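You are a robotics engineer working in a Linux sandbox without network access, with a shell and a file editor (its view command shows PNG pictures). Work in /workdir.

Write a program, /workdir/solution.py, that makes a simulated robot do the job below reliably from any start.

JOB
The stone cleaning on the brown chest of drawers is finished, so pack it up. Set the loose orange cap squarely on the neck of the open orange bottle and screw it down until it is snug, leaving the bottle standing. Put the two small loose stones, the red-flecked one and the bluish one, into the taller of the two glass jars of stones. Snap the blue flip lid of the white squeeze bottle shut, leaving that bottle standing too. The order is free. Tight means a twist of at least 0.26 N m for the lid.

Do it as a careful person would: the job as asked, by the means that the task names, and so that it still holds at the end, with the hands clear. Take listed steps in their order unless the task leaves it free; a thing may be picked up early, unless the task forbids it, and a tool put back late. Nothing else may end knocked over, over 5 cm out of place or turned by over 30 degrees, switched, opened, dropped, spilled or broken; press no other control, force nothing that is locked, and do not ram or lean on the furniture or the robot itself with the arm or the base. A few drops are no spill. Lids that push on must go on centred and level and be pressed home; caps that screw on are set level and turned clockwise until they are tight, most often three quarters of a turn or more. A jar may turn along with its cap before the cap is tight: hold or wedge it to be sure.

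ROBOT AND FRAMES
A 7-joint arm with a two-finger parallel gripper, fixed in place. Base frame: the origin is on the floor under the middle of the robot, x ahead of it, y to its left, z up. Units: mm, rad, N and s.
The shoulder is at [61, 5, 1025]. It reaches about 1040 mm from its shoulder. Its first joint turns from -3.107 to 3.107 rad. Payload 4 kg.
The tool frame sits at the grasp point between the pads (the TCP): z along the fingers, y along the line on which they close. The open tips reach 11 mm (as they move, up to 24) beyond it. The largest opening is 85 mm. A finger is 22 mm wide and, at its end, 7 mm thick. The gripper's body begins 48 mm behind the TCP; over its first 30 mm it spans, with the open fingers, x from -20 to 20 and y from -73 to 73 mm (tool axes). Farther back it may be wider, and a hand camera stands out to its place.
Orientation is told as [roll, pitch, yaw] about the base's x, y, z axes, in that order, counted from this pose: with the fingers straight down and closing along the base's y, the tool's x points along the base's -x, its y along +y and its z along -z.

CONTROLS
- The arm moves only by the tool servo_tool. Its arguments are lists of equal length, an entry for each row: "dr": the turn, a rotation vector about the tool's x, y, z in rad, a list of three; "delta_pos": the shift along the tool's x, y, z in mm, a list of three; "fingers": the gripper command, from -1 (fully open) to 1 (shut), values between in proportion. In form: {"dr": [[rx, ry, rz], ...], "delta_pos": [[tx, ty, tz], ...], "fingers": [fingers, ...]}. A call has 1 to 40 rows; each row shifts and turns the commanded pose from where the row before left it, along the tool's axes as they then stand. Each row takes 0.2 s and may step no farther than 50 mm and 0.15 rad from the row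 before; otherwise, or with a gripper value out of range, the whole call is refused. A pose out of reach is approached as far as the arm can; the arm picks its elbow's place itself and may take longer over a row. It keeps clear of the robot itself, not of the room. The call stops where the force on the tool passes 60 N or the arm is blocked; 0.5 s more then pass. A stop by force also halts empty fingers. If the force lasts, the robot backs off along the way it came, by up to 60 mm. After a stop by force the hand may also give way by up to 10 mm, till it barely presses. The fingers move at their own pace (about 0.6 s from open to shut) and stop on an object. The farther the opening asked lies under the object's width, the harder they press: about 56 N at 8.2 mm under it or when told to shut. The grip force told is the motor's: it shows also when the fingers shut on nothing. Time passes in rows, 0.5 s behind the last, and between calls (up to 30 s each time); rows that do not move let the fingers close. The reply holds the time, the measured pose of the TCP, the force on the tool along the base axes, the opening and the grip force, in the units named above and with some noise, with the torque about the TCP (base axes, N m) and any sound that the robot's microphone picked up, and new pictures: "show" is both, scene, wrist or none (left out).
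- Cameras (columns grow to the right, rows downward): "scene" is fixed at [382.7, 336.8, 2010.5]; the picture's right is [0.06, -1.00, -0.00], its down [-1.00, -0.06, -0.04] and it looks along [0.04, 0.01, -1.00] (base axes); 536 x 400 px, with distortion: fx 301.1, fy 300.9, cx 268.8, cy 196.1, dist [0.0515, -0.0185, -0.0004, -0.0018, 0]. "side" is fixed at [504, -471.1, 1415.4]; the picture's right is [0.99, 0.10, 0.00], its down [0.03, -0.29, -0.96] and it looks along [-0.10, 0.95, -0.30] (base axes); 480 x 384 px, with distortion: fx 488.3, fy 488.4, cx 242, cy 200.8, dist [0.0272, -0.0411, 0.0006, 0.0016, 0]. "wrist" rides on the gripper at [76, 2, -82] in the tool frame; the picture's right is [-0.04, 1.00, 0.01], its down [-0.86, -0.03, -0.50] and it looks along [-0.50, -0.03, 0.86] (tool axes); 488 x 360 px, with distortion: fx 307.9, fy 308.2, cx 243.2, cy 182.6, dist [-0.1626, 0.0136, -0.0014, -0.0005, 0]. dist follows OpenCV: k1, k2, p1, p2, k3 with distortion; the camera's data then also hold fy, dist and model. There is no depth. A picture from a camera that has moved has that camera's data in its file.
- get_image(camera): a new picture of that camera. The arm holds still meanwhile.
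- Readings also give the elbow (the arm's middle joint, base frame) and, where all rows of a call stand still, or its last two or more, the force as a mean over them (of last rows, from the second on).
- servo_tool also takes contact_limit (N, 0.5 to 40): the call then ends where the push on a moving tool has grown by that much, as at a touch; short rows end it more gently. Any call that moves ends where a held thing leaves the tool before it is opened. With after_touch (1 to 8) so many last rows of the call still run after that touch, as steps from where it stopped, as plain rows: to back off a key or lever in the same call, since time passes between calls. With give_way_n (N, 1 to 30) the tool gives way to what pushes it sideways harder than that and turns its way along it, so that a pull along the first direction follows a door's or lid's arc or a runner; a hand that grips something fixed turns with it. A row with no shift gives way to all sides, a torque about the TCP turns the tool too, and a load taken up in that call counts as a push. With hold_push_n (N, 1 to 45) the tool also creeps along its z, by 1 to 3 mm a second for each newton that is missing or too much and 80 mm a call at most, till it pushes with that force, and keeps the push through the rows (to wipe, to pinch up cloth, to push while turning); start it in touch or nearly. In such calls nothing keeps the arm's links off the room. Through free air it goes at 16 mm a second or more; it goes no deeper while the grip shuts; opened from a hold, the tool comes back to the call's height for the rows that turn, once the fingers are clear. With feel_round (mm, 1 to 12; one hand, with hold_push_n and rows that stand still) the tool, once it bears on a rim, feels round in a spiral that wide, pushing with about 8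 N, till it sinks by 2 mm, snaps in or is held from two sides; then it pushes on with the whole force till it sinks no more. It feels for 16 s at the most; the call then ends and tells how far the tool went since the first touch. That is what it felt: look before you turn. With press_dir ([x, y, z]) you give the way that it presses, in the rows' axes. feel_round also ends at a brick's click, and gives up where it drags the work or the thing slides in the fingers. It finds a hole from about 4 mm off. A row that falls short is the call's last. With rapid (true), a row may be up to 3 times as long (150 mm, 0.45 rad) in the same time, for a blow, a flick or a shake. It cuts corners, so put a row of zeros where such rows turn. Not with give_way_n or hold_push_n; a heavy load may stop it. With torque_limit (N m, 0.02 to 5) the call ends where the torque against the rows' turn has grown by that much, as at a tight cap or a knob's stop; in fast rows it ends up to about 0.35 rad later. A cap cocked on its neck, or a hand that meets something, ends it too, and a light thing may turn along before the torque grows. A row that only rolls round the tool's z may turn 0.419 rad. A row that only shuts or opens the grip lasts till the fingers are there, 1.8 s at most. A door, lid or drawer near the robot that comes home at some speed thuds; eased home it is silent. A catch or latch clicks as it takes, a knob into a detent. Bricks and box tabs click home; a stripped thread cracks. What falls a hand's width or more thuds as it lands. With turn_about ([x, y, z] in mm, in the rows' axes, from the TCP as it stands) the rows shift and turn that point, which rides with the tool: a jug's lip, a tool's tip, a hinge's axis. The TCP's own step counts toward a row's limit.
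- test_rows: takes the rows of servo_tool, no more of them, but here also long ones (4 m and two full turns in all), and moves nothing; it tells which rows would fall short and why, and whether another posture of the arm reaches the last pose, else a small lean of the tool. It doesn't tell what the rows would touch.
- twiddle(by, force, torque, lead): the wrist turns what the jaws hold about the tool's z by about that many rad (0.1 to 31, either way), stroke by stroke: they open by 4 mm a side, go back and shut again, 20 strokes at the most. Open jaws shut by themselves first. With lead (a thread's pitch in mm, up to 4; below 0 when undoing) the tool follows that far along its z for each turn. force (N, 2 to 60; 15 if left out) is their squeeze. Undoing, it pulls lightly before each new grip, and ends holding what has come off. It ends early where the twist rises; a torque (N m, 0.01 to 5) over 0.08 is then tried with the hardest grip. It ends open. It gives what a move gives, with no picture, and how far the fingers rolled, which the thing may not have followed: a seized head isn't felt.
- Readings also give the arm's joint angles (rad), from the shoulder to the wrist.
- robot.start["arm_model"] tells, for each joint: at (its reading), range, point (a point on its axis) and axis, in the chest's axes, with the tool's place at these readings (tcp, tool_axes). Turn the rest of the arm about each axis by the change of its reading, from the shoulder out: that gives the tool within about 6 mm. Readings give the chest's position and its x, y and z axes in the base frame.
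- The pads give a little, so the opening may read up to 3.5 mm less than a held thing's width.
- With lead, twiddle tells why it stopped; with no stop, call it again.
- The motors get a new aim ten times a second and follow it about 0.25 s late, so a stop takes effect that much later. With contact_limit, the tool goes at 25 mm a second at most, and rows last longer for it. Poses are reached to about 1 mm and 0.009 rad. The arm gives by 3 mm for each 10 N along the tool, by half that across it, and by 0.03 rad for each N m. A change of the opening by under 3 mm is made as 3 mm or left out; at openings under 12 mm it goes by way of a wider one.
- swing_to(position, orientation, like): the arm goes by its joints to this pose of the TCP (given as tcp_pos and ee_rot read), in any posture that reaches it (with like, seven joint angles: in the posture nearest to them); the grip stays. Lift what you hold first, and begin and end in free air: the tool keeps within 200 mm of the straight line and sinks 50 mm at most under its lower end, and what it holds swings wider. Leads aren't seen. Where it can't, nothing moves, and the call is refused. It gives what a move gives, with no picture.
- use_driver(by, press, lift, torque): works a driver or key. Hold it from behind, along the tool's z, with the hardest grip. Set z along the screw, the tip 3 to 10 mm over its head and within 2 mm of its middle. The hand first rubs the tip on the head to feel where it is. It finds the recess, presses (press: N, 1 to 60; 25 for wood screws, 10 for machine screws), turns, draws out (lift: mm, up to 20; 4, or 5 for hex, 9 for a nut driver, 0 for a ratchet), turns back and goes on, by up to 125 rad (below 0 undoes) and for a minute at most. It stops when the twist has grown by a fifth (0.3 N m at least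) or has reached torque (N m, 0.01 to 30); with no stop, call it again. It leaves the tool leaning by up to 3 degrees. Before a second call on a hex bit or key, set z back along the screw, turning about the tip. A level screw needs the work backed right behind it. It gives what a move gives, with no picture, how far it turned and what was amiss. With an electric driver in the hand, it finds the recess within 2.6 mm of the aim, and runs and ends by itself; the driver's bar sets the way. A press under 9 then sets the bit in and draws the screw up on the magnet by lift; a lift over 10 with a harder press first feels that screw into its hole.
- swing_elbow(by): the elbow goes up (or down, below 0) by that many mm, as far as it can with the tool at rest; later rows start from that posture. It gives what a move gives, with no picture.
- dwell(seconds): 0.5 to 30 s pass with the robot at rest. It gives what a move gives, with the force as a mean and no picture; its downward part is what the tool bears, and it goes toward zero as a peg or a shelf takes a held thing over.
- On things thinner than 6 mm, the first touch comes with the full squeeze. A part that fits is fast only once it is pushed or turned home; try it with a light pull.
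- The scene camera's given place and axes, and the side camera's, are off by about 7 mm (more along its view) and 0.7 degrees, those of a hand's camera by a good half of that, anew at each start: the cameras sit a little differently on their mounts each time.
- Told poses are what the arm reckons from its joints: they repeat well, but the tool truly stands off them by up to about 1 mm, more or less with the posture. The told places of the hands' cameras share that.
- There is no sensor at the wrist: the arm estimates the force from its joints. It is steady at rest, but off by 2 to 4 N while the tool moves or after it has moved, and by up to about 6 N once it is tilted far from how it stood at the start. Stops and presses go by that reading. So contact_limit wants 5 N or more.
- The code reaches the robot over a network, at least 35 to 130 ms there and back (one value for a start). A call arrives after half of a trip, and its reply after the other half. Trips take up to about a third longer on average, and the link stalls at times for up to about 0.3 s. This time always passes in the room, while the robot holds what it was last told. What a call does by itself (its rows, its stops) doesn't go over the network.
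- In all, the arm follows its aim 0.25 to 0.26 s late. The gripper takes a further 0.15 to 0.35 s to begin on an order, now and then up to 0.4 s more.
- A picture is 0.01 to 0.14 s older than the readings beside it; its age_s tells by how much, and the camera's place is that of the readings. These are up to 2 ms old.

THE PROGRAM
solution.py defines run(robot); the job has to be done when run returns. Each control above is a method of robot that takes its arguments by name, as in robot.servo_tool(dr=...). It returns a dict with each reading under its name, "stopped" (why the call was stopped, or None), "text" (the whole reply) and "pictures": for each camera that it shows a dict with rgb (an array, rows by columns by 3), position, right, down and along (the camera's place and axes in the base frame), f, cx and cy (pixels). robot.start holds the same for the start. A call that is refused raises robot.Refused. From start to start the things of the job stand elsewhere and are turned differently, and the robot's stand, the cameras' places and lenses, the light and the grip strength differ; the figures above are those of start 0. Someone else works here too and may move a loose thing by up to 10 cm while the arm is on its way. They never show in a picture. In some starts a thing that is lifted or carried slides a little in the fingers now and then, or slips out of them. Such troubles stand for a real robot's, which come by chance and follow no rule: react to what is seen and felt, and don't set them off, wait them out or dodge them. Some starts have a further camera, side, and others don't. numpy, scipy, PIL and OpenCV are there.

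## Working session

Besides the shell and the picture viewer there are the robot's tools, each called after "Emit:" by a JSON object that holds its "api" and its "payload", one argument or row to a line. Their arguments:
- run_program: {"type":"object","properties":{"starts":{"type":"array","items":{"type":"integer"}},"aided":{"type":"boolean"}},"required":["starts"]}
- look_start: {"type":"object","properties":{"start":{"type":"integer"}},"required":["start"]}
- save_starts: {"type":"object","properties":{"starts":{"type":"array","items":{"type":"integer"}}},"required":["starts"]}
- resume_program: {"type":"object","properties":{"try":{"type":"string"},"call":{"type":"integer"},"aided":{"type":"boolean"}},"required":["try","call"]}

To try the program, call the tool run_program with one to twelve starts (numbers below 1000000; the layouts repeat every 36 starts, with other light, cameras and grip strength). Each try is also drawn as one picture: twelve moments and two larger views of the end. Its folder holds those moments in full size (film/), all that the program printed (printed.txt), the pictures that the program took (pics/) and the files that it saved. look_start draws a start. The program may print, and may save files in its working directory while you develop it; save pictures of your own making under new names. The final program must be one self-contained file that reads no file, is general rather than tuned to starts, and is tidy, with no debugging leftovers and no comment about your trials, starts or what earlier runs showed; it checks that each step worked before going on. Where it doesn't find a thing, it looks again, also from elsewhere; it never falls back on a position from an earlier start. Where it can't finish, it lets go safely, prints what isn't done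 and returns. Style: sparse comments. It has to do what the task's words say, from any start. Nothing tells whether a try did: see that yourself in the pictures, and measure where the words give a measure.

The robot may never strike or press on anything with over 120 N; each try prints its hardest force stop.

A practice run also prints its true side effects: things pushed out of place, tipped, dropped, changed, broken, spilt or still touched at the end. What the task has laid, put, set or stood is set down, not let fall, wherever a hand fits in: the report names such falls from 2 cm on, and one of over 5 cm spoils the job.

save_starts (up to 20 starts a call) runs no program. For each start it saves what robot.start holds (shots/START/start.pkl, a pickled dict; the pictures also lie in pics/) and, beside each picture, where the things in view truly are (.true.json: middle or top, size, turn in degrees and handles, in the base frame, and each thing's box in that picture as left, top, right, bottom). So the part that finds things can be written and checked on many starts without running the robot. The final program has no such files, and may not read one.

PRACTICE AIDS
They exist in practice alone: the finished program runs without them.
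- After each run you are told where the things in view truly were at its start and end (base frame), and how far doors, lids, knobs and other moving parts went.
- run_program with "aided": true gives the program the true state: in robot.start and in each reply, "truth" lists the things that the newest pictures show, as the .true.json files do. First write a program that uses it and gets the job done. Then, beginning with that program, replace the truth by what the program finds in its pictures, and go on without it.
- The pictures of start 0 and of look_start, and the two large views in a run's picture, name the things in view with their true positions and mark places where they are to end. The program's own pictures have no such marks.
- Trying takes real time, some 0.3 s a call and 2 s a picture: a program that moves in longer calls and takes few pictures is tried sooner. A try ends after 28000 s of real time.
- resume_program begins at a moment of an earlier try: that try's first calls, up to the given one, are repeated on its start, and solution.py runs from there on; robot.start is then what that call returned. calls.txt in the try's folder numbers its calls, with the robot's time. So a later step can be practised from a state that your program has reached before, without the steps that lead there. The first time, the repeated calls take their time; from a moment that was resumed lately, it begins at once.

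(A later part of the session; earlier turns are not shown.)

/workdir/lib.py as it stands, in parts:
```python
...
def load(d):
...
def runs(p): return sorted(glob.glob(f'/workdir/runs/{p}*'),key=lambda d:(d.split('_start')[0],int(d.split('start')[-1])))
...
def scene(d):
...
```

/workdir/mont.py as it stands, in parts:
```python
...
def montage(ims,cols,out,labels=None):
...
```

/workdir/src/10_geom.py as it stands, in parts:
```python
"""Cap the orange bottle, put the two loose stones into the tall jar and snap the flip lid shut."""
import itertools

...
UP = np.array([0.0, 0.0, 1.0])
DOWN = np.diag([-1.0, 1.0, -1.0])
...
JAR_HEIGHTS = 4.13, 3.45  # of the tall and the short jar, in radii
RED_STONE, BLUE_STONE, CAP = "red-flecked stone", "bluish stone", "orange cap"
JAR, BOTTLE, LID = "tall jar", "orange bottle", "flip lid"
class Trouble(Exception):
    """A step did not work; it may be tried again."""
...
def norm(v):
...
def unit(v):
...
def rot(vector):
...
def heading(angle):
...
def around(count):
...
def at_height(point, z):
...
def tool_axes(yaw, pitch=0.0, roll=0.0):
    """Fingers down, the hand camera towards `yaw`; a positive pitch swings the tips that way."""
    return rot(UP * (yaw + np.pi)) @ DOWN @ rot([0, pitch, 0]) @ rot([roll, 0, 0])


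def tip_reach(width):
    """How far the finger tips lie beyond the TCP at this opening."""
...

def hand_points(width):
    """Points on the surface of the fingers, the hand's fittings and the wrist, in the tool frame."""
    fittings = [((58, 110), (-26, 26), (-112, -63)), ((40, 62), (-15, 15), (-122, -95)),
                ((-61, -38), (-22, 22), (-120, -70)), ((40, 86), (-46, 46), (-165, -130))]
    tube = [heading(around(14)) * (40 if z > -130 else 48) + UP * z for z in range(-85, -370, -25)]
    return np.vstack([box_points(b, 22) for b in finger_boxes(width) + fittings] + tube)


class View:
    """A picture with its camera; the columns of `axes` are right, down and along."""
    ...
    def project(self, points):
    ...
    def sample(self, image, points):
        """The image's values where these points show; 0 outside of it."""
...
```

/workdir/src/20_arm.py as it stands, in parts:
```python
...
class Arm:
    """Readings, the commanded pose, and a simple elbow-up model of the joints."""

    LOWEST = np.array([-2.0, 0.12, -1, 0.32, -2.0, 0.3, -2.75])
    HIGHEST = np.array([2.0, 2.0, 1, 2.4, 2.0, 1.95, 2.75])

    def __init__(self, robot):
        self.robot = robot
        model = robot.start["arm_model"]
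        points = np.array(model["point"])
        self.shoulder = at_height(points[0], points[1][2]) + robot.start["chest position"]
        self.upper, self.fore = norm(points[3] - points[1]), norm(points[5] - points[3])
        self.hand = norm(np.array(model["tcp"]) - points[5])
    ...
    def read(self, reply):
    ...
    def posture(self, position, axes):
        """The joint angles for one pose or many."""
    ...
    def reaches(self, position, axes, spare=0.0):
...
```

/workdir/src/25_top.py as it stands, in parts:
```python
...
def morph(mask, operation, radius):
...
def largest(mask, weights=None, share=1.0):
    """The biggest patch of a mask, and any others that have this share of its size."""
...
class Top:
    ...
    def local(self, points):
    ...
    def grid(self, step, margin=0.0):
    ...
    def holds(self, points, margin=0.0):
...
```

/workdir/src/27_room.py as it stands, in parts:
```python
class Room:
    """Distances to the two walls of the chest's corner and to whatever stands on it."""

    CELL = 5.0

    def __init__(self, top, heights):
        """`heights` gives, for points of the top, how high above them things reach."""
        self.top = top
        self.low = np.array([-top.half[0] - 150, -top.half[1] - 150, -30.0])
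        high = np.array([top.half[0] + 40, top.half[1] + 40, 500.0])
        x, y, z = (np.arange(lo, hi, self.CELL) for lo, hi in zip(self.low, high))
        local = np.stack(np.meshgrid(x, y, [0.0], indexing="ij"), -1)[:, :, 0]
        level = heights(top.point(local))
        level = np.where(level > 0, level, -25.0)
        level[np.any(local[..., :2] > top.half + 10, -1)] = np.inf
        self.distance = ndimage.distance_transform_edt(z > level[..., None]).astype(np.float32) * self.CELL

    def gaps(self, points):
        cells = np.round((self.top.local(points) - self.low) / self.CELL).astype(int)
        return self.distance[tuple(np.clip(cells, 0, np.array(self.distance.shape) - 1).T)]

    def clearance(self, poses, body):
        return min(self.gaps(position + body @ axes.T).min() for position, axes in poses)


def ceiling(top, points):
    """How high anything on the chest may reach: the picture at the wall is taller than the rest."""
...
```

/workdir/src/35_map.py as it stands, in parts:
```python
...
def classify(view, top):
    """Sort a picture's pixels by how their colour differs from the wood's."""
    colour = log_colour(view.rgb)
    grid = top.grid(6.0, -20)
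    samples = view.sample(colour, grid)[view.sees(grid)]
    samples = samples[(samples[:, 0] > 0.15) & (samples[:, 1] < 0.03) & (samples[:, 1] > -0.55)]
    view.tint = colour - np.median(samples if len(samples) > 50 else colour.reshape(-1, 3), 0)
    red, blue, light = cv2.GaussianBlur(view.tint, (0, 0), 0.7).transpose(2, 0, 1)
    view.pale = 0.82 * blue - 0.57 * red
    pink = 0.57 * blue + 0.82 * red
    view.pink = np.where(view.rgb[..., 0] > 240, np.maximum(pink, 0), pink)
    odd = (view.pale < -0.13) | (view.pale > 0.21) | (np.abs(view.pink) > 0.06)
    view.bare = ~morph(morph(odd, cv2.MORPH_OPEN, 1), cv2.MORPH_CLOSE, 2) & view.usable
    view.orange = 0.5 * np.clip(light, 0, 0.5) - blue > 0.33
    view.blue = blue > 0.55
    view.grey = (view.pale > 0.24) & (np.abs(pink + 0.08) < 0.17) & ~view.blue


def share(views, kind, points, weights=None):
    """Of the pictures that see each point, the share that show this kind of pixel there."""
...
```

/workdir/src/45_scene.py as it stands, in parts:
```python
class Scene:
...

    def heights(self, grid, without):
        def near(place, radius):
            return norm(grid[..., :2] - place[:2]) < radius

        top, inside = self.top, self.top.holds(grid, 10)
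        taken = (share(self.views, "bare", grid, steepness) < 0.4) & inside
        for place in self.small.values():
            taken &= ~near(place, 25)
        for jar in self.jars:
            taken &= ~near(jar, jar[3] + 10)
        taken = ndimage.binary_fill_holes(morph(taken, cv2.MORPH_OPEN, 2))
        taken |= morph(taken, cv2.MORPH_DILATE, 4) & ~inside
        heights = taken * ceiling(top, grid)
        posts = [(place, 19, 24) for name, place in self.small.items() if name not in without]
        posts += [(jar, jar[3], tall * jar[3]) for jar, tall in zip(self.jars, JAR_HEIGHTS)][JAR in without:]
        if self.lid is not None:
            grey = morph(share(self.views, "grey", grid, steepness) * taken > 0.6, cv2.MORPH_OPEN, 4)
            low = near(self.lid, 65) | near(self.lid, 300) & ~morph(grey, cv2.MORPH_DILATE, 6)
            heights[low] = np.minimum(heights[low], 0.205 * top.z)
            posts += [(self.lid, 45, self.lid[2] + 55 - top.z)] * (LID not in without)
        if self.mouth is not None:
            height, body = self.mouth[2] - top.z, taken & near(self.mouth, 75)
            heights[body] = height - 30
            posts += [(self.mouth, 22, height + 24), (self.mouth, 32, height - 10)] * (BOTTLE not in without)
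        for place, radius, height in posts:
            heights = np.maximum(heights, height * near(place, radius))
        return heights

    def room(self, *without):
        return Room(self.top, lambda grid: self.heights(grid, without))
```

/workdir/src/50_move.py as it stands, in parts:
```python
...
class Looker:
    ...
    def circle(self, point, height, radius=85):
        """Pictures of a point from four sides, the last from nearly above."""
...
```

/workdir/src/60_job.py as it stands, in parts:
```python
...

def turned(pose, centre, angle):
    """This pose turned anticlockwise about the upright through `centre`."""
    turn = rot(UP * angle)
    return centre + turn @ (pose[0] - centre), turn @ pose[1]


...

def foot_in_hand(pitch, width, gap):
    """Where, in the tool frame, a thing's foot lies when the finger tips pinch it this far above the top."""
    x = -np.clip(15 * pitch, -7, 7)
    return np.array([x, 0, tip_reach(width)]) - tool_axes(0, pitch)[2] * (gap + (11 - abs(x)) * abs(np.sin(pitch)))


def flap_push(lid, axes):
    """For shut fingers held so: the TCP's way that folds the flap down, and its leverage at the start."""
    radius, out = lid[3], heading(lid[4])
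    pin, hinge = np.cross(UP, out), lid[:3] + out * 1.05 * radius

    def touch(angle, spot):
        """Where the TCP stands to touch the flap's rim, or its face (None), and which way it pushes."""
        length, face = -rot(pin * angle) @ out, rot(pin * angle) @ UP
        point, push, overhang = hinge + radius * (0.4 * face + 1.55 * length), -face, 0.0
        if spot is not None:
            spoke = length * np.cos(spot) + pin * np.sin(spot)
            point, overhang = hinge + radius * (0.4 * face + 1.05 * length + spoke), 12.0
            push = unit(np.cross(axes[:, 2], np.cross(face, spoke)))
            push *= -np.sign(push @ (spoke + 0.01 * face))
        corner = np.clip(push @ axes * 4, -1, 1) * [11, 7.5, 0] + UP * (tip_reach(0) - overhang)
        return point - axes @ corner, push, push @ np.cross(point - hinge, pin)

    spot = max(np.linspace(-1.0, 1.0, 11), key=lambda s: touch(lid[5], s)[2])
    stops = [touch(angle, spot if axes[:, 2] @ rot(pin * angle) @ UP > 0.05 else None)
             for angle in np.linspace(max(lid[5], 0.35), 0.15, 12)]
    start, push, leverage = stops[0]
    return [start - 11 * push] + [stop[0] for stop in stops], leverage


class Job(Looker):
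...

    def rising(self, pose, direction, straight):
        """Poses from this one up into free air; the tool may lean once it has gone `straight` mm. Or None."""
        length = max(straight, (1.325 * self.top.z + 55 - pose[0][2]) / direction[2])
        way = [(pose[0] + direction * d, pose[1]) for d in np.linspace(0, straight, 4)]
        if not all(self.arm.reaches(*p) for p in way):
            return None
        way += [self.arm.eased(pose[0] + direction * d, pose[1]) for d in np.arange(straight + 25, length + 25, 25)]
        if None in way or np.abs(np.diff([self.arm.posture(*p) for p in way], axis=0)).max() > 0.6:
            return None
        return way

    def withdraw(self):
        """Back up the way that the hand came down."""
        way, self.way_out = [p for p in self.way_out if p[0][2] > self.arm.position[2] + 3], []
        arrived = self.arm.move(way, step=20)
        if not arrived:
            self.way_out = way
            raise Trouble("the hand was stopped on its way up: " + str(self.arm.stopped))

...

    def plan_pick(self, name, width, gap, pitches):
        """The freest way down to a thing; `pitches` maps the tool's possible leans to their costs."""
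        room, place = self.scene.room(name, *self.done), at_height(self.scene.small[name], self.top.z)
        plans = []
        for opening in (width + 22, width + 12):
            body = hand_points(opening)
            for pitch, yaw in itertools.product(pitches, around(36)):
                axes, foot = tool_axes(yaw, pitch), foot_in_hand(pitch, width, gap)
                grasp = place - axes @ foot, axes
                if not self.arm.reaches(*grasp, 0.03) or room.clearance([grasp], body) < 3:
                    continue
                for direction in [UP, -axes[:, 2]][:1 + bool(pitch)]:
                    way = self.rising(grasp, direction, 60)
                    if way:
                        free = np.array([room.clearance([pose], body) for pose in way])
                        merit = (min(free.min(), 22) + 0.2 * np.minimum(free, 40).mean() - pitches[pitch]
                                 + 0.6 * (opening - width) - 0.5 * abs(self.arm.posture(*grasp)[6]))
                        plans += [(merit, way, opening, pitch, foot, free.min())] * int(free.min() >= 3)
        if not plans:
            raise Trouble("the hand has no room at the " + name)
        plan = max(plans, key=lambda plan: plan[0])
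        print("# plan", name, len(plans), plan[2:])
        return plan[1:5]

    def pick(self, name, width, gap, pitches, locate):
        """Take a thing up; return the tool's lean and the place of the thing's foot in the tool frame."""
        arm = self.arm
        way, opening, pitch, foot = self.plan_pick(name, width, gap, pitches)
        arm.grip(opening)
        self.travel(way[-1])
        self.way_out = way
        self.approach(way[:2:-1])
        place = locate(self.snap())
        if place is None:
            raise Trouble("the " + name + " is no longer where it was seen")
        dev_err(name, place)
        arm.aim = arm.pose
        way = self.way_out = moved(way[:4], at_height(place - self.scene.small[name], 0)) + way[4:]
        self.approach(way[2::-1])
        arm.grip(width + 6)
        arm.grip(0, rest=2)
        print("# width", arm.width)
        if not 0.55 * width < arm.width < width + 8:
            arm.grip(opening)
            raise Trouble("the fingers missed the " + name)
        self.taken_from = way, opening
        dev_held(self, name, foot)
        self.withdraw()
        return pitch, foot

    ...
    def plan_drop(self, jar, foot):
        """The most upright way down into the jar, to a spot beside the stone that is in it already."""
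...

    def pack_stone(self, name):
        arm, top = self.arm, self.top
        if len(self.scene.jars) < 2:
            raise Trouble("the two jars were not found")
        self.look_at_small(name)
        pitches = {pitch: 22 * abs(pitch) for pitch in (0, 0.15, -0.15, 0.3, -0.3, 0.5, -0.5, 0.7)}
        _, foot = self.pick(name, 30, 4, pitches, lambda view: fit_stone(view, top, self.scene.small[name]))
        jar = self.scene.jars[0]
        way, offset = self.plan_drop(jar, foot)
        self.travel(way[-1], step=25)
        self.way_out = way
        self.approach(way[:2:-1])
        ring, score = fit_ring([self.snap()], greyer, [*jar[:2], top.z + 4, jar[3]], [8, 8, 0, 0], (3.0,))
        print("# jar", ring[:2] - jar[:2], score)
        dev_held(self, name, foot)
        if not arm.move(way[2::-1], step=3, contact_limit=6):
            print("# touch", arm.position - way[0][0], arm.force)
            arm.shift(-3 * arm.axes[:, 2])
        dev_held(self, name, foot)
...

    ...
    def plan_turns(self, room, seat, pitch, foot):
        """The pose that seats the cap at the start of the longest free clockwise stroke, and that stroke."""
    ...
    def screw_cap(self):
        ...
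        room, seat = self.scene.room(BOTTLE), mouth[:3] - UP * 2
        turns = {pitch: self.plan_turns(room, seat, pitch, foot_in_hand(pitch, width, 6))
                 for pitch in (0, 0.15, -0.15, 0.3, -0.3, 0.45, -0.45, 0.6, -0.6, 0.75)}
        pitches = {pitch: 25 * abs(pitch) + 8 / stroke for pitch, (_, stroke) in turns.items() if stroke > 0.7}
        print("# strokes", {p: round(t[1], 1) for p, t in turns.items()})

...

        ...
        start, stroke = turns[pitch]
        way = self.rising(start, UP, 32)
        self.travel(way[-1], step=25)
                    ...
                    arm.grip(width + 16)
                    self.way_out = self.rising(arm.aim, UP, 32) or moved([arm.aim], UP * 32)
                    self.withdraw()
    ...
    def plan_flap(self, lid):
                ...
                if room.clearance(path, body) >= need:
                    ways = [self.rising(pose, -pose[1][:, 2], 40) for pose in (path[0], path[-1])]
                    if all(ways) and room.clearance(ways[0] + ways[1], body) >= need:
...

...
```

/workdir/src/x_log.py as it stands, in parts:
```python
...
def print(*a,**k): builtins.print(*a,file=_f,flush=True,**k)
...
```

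View /workdir/v/a.png

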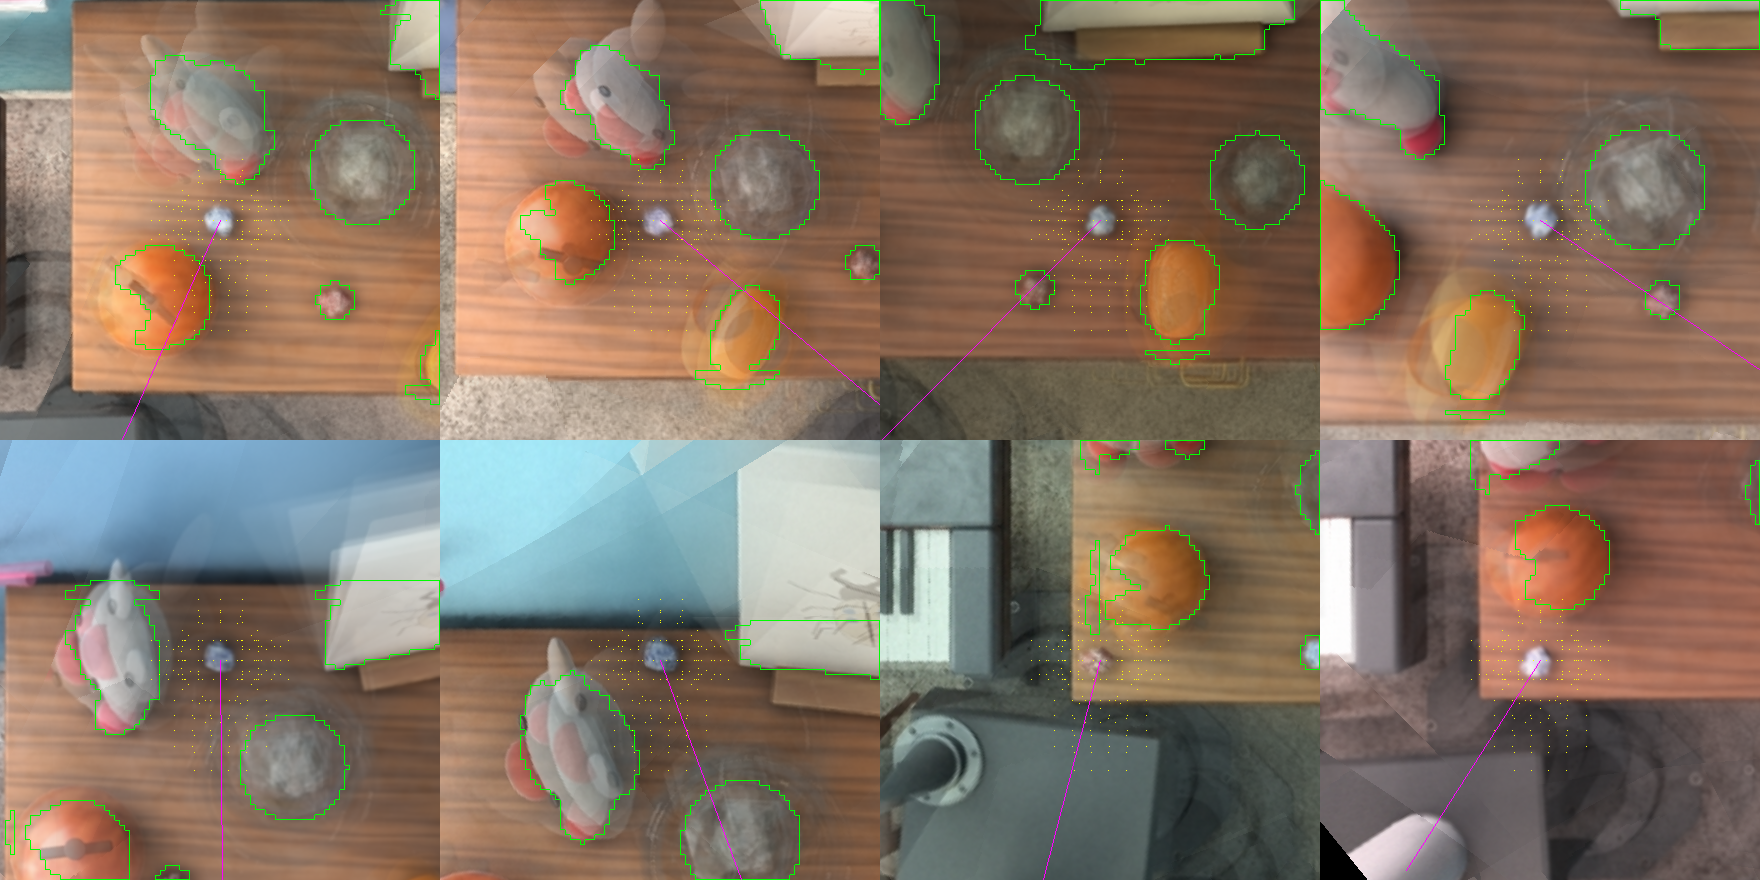

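```bash
cd /workdir && python3 - <<'E'
def sub(f,a,b):
    s=open(f).read(); assert a in s,(f,a); open(f,'w').write(s.replace(a,b))
def between(f,a,b,new):
    s=open(f).read(); i=s.index(a); j=s.index(b,i) if b else len(s); open(f,'w').write(s[:i]+new+s[j:])
open('ed.py','w').write('''def sub(f,a,b):
    import glob; f=glob.glob('/workdir/src/'+f+'*')[0]
    s=open(f).read(); assert a in s,(f,a); open(f,'w').write(s.replace(a,b))
def between(f,a,b,new):
    import glob; f=glob.glob('/workdir/src/'+f+'*')[0]
    s=open(f).read(); i=s.index(a); j=s.index(b,i) if b else len(s); open(f,'w').write(s[:i]+new+s[j:])
''')
from ed import *
sub('10','''    return rot(UP * (yaw + np.pi)) @ DOWN @ rot([0, pitch, 0]) @ rot([roll, 0, 0])''','''    angles = np.stack(np.broadcast_arrays(yaw + np.pi, pitch + np.pi, roll), -1)
    return Rotation.from_euler("ZYX", angles).as_matrix()''')
sub('20','''[-2.0, 0.12, -1, 0.32, -2.0, 0.3, -2.75]''','''[-2.2, 0.05, -1, 0.3, -2.0, 0.3, -3.0]''')
sub('20','''[2.0, 2.0, 1, 2.4, 2.0, 1.95, 2.75]''','''[2.2, 2.0, 1, 2.47, 2.0, 1.97, 3.0]''')
sub('27','CELL = 5.0','CELL = 4.0')
sub('27','ndimage.distance_transform_edt(z > level[..., None]).astype(np.float32) * self.CELL','(ndimage.distance_transform_edt(z > level[..., None]).astype(np.float32) - 0.5) * self.CELL')
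between('27','    def gaps','    def clearance','''    def gaps(self, points):
        cells = np.round((self.top.local(points) - self.low) / self.CELL).astype(int)
        return self.distance.flat[np.ravel_multi_index(np.moveaxis(cells, -1, 0), self.distance.shape, "clip")]

''')
sub('35','''    view.bare = ~morph''','''    wood = (~odd & view.usable).astype(np.float32)
    odd |= light - cv2.blur(light * wood, (81, 81)) / (cv2.blur(wood, (81, 81)) + 1e-3) > 0.3
    view.bare = ~morph''')
sub('35','''    view.blue = blue''','''    view.warm = odd & (view.pale < 0.05) & (blue < 0.1)
    view.red = (pink > 0.2) & (blue > 0.1) & (blue < 0.45)
    view.blue = blue''')
between('45','    def heights','    def room','''    def heights(self, grid, without):
        def near(place, radius):
            return norm(grid[..., :2] - place[:2]) < radius

        def shows(kind, level, height=0.0):
            return share(self.views, kind, grid + UP * height, steepness) > level

        top, inside = self.top, self.top.holds(grid, 10)
        taken = ~shows("bare", 0.45) & inside
        for place in self.small.values():
            taken &= ~near(place, 25)
        for jar in self.jars:
            taken &= ~near(jar, jar[3] + 10)
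        taken = ndimage.binary_fill_holes(morph(taken, cv2.MORPH_OPEN, 2))
        taken |= morph(taken, cv2.MORPH_DILATE, 3) & ~inside
        heights = taken * ceiling(top, grid)
        grey = morph(shows("grey", 0.6) & taken, cv2.MORPH_OPEN, 4)
        heights[taken & ~grey & morph(shows("red", 0.55, 15), cv2.MORPH_DILATE, 3)] = 40
        posts = [(place, 19, 24) for name, place in self.small.items() if name not in without]
        posts += [(jar, jar[3], tall * jar[3]) for jar, tall in zip(self.jars, JAR_HEIGHTS)][JAR in without:]
        warm = shows("warm", 0.5, 40) & taken
        if self.lid is not None:
            low = near(self.lid, 65) | near(self.lid, 300) & ~morph(grey, cv2.MORPH_DILATE, 7)
            heights[low] = np.minimum(heights[low], 0.205 * top.z)
            posts += [(self.lid, 45, self.lid[2] + 55 - top.z)] * (LID not in without)
            warm &= ~near(self.lid, 300)
        if self.mouth is not None:
            height = self.mouth[2] - top.z
            heights[taken & near(self.mouth, 65)] = height - 30
            posts += [(self.mouth, 22, height + 24), (self.mouth, 30, height - 10)] * (BOTTLE not in without)
            warm &= ~near(self.mouth, 65)
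        urn = largest(morph(warm, cv2.MORPH_OPEN, 3))
        if urn.any():
            centre, radius = cv2.minEnclosingCircle(grid[urn][:, :2].astype(np.float32))
            if 40 < radius < 75:
                heights[taken & ~morph(grey, cv2.MORPH_DILATE, 2) & near(centre, radius + 15)] = 0.18 * top.z
                posts += [(centre, radius, 0.18 * top.z), (centre, 36, 0.24 * top.z)]
        for place, radius, height in posts:
            heights = np.maximum(heights, height * near(place, radius))
        return heights

''')
between('60','def foot_in_hand','def flap_push','''def foot_in_hand(axes, width, gap, slide=0.0):
    """Where, in the tool frame, a thing's foot lies when the tips that pinch it clear the top by `gap`."""
    up = axes[..., 2, :]
    x = np.clip(slide - 15 * up[..., 0], -7, 7)
    height = gap + x * up[..., 0] + 11 * np.abs(up[..., 0]) + (width / 2 + 10) * np.abs(up[..., 1])
    return np.stack([x, 0 * x, 0 * x + tip_reach(width)], -1) - up * np.asarray(height)[..., None]


''')
between('60','    def rising','    def withdraw','''    def rising(self, pose, direction, straight, room, opening):
        """A way up into free air that is straight at first, then leans and dodges as needed; or None."""
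        arm, body = self.arm, hand_points(opening)
        way = [(pose[0] + direction * d, pose[1]) for d in np.linspace(0, straight, 4)]
        if not all(arm.reaches(*p) for p in way):
            return None
        shifts = [0 * UP, *heading(around(6)) * 7]
        turns = [0 * UP, 0.08 * UP, -0.08 * UP, *heading(around(8)) * 0.05, *heading(around(8)) * 0.14]
        while way[-1][0][2] < 1.325 * self.top.z + 50:
            position, axes = way[-1]
            options = []
            for shift, turn in itertools.product(shifts, turns):
                step = position + shift + UP * 20, rot(turn) @ axes
                if arm.reaches(*step) and np.abs(arm.posture(*step) - arm.posture(*way[-1])).max() < 0.6:
                    free = room.clearance([step], body)
                    options.append((min(free, 22) - 0.2 * norm(shift) - 25 * norm(turn), step))
                    if options[-1][0] >= 22:
                        break
            if not options:
                return None
            way.append(max(options, key=lambda option: option[0])[1])
        return way

''')
between('60','    def plan_pick','    def pick','''    def plan_pick(self, name, width, gap, pitches):
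        """The freest way down to a thing; `pitches` maps the tool's possible leans to their costs."""
        arm, room, body = self.arm, self.scene.room(name), hand_points(width + 18)
        rolls, slides = ([0], [0]) if name == CAP else (np.arange(-3, 4) * 0.07, [-4, 0, 4])
        yaw, pitch, roll, slide = (a.ravel() for a in np.meshgrid(around(72), list(pitches), rolls, slides))
        axes = tool_axes(yaw, pitch, roll)
        feet = foot_in_hand(axes, width, gap, slide)
        positions = at_height(self.scene.small[name], self.top.z) - np.einsum("nij,nj->ni", axes, feet)
        cost = (np.array([pitches[p] for p in pitch]) + 35 * np.abs(roll) + 0.5 * np.abs(slide)
                + 0.3 * np.abs(arm.posture(positions, axes)[:, 6]) + 3 * ~arm.reaches(positions, axes, 0.15))
        best, plan = -np.inf, None
        for i in sorted(np.flatnonzero(arm.reaches(positions, axes, 0.02)), key=cost.__getitem__):
            grasp = positions[i], axes[i]
            if worth(room.clearance([grasp], body)) - cost[i] <= best + 0.5:
                continue
            for direction in (UP, -axes[i][:, 2]):
                way = self.rising(grasp, direction, 55, room, width + 18)
                merit = worth(room.clearance(way, body)) - cost[i] if way else -np.inf
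                if merit > best:
                    best, plan = merit, (way, pitch[i], feet[i])
                    note = name, pitch[i], roll[i], slide[i], room.clearance(way, body), arm.posture(*grasp)
        if plan is None:
            raise Trouble("the hand has no room at the " + name)
        print("# plan", note)
        return plan

''')
sub('60','def turned(','''def worth(clearance):
    """What a clearance counts for in choosing a way: much while it is small."""
    return 22 * np.tanh(clearance / 13) if clearance > 0 else -np.inf


def turned(''')
sub('60','''        way, opening, pitch, foot = self.plan_pick(name, width, gap, pitches)''','''        opening = width + 18
        way, pitch, foot = self.plan_pick(name, width, gap, pitches)''')
sub('60','{pitch: 22 * abs(pitch) for pitch in (0, 0.15, -0.15, 0.3, -0.3, 0.5, -0.5, 0.7)}','{pitch: 12 * abs(pitch) for pitch in np.arange(-8, 11) * 0.08}')
between('60','        plans = []\n        for pitch, yaw, side','    def pack_stone','''        plans = []
        for pitch, yaw, side in itertools.product(np.arange(-3, 7) * 0.1, around(24), (1, -1)):
            axes, offset = tool_axes(yaw, pitch), heading(yaw) * side * 12
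            low = rim + offset - UP * 50 - axes @ foot, axes
            if self.arm.reaches(*low, 0.03) and self.arm.reaches(low[0] - 75 * axes[:, 2], axes):
                apart = 0 if self.first_drop is None else norm(offset - self.first_drop)
                merit = (worth(room.clearance([low], body)) + 0.6 * apart - 20 * abs(pitch) + 6 * pitch * side
                         - 0.7 * abs(self.arm.posture(*low)[6]))
                plans.append((merit, low, offset, pitch))
        for _, low, offset, pitch in sorted(plans, key=lambda plan: -plan[0]):
            way = self.rising(low, -low[1][:, 2], 75, room, 40)
            if way and room.clearance(way, body) > 4:
                print("# drop", (pitch, room.clearance(way, body), offset))
                return way, offset
        raise Trouble("the hand has no room at the jar")

''')
sub('60','foot_in_hand(pitch, width, 6))','foot_in_hand(tool_axes(0, pitch), width, 6))')
sub('60','for pitch in (0, 0.15, -0.15, 0.3, -0.3, 0.45, -0.45, 0.6, -0.6, 0.75)}','for pitch in np.arange(-6, 9) * 0.1}')
sub('60','25 * abs(pitch) + 8 / stroke','14 * abs(pitch) + 5 / stroke')
sub('60','self.rising(start, UP, 32)','self.rising(start, UP, 32, room, width)')
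sub('60','self.rising(arm.aim, UP, 32)','self.rising(arm.aim, UP, 32, room, width + 16)')
sub('60','self.rising(pose, -pose[1][:, 2], 40)','self.rising(pose, -pose[1][:, 2], 40, room, 0)')
sub('10','import itertools','import functools\nimport itertools')
sub('10','def hand_points','@functools.cache\ndef hand_points')
E
cat > t14.py <<'E'
from lib import *
import lib
ims=[]
for d in sum([runs(a) for a in sys.argv[1:]],[]):
    out=[]; lib.print=lambda *a: out.append(a)
    j,V,T=scene(d); S=j.scene; t=time.time(); s=d[-2:]+' '
    for n in (RED_STONE,BLUE_STONE):
        try: j.plan_pick(n,30,4,{pitch: 12 * abs(pitch) for pitch in np.arange(-8, 11) * 0.08}); o=out[-1][1]; s+='%s p%.2f r%.2f s%d f%d q%.1f| '%(n[0],*o[1:5],o[5][6])
        except Trouble as e: s+='NONE | '
    try: j.plan_drop(S.jars[0],foot_in_hand(DOWN,30,4)); s+='drop p%.1f f%d | '%out[-1][1][:2]
    except Trouble as e: s+=str(e)
    room=S.room(BOTTLE); turns = {pitch: j.plan_turns(room, S.mouth[:3], pitch, foot_in_hand(tool_axes(0,pitch), 40, 6)) for pitch in np.arange(-6, 9) * 0.1}
    try: j.plan_pick(CAP,40,6,{pitch: 14 * abs(pitch) + 5 / stroke for pitch, (_, stroke) in turns.items() if stroke > 0.7}); o=out[-1][1]; s+='cap p%.2f f%d s%.1f| '%(o[1],o[4],turns[o[1]][1])
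    except Trouble as e: s+=str(e)
    print(s,'%.0fs'%(time.time()-t),flush=True)
    R=S.room(); top=j.top
    h=(R.distance<0).sum(2)*4-30
    im=cv2.resize(cv2.applyColorMap(np.clip(h*.7,0,255).astype(np.uint8),cv2.COLORMAP_TURBO),None,fx=1.3,fy=1.3,interpolation=0)
    ims.append(np.ascontiguousarray(np.rot90(im[30:,30:])))
montage(ims,4,'v/a.png')
E
python3 t14.py 011 010_start3 010_start18 010_start16 010_start7
```

```text
t0 r p-0.48 r0.00 s0 f23 q-0.9| b p0.00 r0.00 s0 f17 q1.0| drop p0.0 f27 | cap p0.00 f32 s5.8|  10s
t5 r p0.00 r0.00 s0 f24 q0.8| b p0.00 r0.00 s0 f10 q0.6| drop p0.0 f26 | cap p-0.20 f32 s5.9|  7s
t6 r p0.00 r0.00 s0 f20 q2.8| b p-0.56 r0.21 s-4 f2 q-0.4| drop p0.0 f28 | cap p-0.10 f18 s5.9|  7s
t9 r p0.00 r0.00 s0 f10 q-2.8| NONE | drop p0.0 f32 | cap p-0.40 f23 s5.1|  8s
10 r p0.00 r0.00 s0 f26 q-2.3| b p0.00 r0.00 s0 f14 q-2.6| drop p0.0 f34 | cap p-0.30 f18 s2.1|  8s
12 r p0.00 r0.00 s0 f24 q1.7| b p0.08 r0.00 s0 f2 q2.6| drop p-0.1 f20 | cap p-0.20 f18 s2.5|  7s
14 r p0.00 r0.00 s0 f27 q0.0| b p-0.08 r0.00 s0 f24 q-2.5| drop p0.0 f34 | cap p-0.40 f23 s2.0|  7s
17 r p-0.56 r0.00 s0 f19 q0.6| b p-0.64 r0.00 s0 f12 q-0.2| drop p0.0 f46 | cap p-0.20 f24 s5.8|  9s
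38 r p-0.48 r0.00 s0 f15 q1.3| b p-0.40 r0.00 s0 f21 q0.5| drop p0.2 f71 | cap p0.00 f23 s5.8|  11s
40 r p-0.40 r0.00 s0 f26 q1.6| NONE | drop p0.3 f80 | cap p0.70 f27 s1.0|  8s
49 r p-0.48 r0.00 s0 f19 q-0.2| b p0.16 r-0.07 s0 f2 q2.8| drop p0.0 f42 | cap p-0.60 f20 s3.9|  7s
51 r p-0.24 r0.00 s0 f22 q0.6| NONE | drop p0.0 f22 | cap p-0.20 f14 s3.7|  9s
t3 r p-0.56 r0.00 s0 f3 q0.1| b p0.00 r0.00 s0 f28 q-0.3| drop p0.0 f34 | cap p-0.10 f15 s5.8|  7s
18 r p-0.40 r0.00 s-4 f10 q-0.9| b p-0.32 r-0.07 s-4 f12 q-2.4| drop p0.0 f43 | cap p-0.20 f2 s1.6|  7s
16 r p0.00 r0.00 s0 f30 q-0.0| b p-0.48 r0.00 s0 f14 q1.3| drop p0.0 f30 | cap p0.00 f14 s5.8|  9s
t7 r p0.00 r0.00 s0 f18 q1.0| b p0.00 r0.00 s0 f21 q2.2| drop p0.0 f34 | cap p-0.30 f10 s6.0|  9s
```

View /workdir/v/a.png

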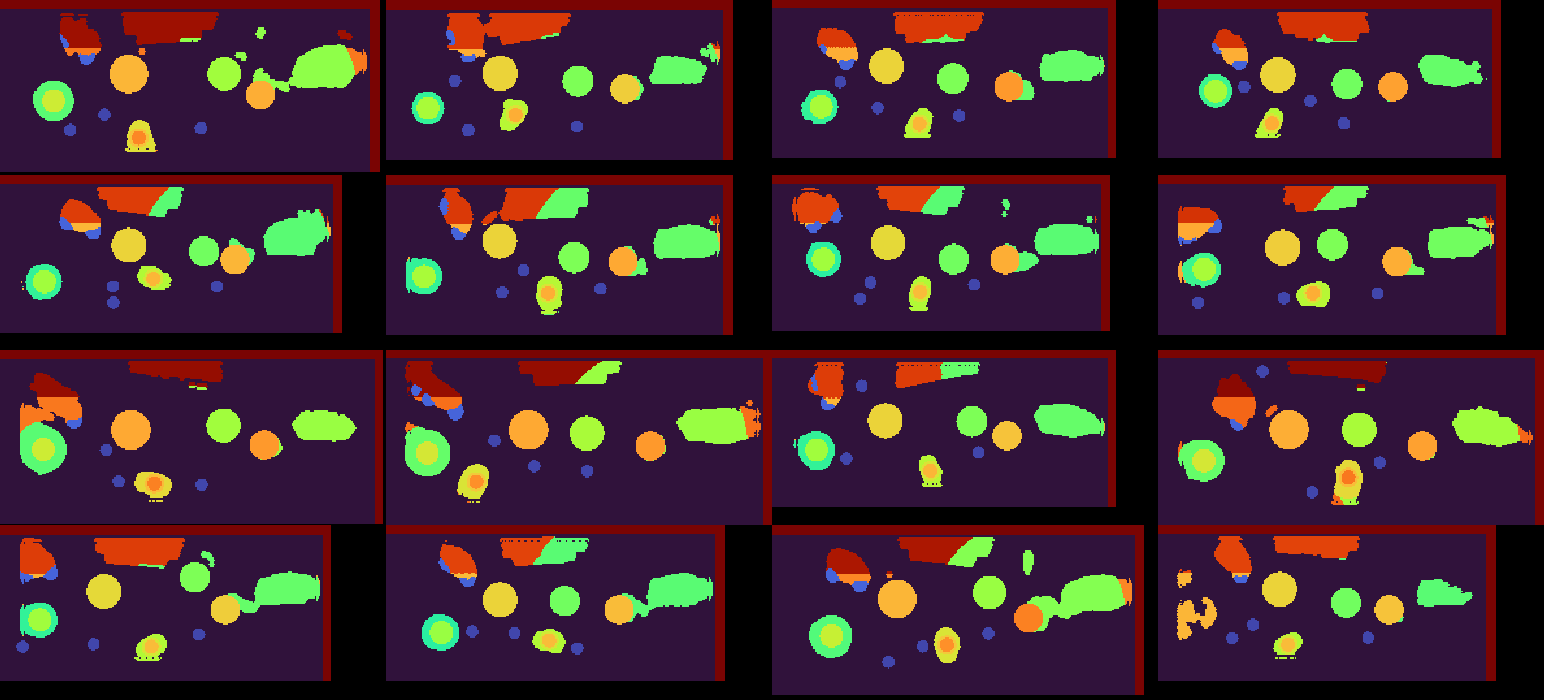

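```bash
cd /workdir && cat > t16.py <<'E'
from lib import *
C=[]
for d in glob.glob('shots/*'):
    S=pickle.load(open(d+'/start.pkl','rb'))
    if 'side' not in S['pictures']: continue
    class R: start=S
    arm=Arm(R); v=View(S['pictures']['side']); e=(v.eye-arm.position)@arm.axes
    p=v.project(np.array([arm.position,arm.position-arm.axes[:,2]*200]))
    if (p>5).all() and (p<v.size-5).all(): C.append((abs(unit(e)[0]),v.focal[0]/norm(e),d,v,arm))
C.sort(key=lambda c:c[0]); print([(round(c[0],1),round(c[1],2),c[2][6:]) for c in map(lambda c:(float(c[0]),float(c[1]),c[2]),C)])
ims=[]
for c in [C[0],C[len(C)//3],C[2*len(C)//3],C[-1]]:
    v,arm=c[3:]; z=arm.axes[:,2]; r=unit(np.cross(z,arm.position-v.eye)); u=np.arange(-130,130,.6); w=np.arange(-300,40,.6)
    g=arm.position+r*u[None,:,None]+z*w[:,None,None]; im=np.clip(v.sample(v.rgb,g)[...,::-1]*1.2,0,255).astype(np.uint8).copy()
    P=arm.position+hand_points(85.)@arm.axes.T; n=np.cross(r,z); P=v.eye+(P-v.eye)*(((arm.position-v.eye)@n)/((P-v.eye)@n))[:,None]-arm.position
    for q in P: cv2.circle(im,(int((q@r+130)/.6),int((q@z+300)/.6)),1,(0,255,255),-1)
    ims.append(im)
montage(ims,4,'v/a.png')
E
python3 t16.py
```

```text
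[(0.1, 0.44, '2'), (0.1, 0.33, '90'), (0.2, 0.4, '15'), (0.2, 0.46, '38'), (0.2, 0.54, '80'), (0.3, 0.33, '43'), (0.3, 0.29, '55'), (0.3, 0.39, '51'), (0.4, 0.35, '87'), (0.4, 0.52, '52'), (0.4, 0.37, '54'), (0.4, 0.41, '42'), (0.5, 0.4, '18'), (0.5, 0.4, '7'), (0.5, 0.45, '37'), (0.6, 0.57, '36'), (0.6, 0.5, '75'), (0.6, 0.76, '86'), (0.6, 0.73, '82'), (0.7, 0.48, '44'), (0.7, 0.31, '72'), (0.7, 0.38, '4'), (0.8, 0.44, '81'), (0.8, 0.41, '40'), (0.8, 0.38, '13'), (0.9, 0.57, '73'), (0.9, 0.39, '74'), (0.9, 0.49, '5'), (0.9, 0.45, '47'), (0.9, 0.47, '76'), (0.9, 0.51, '17'), (1.0, 0.33, '89')]
```

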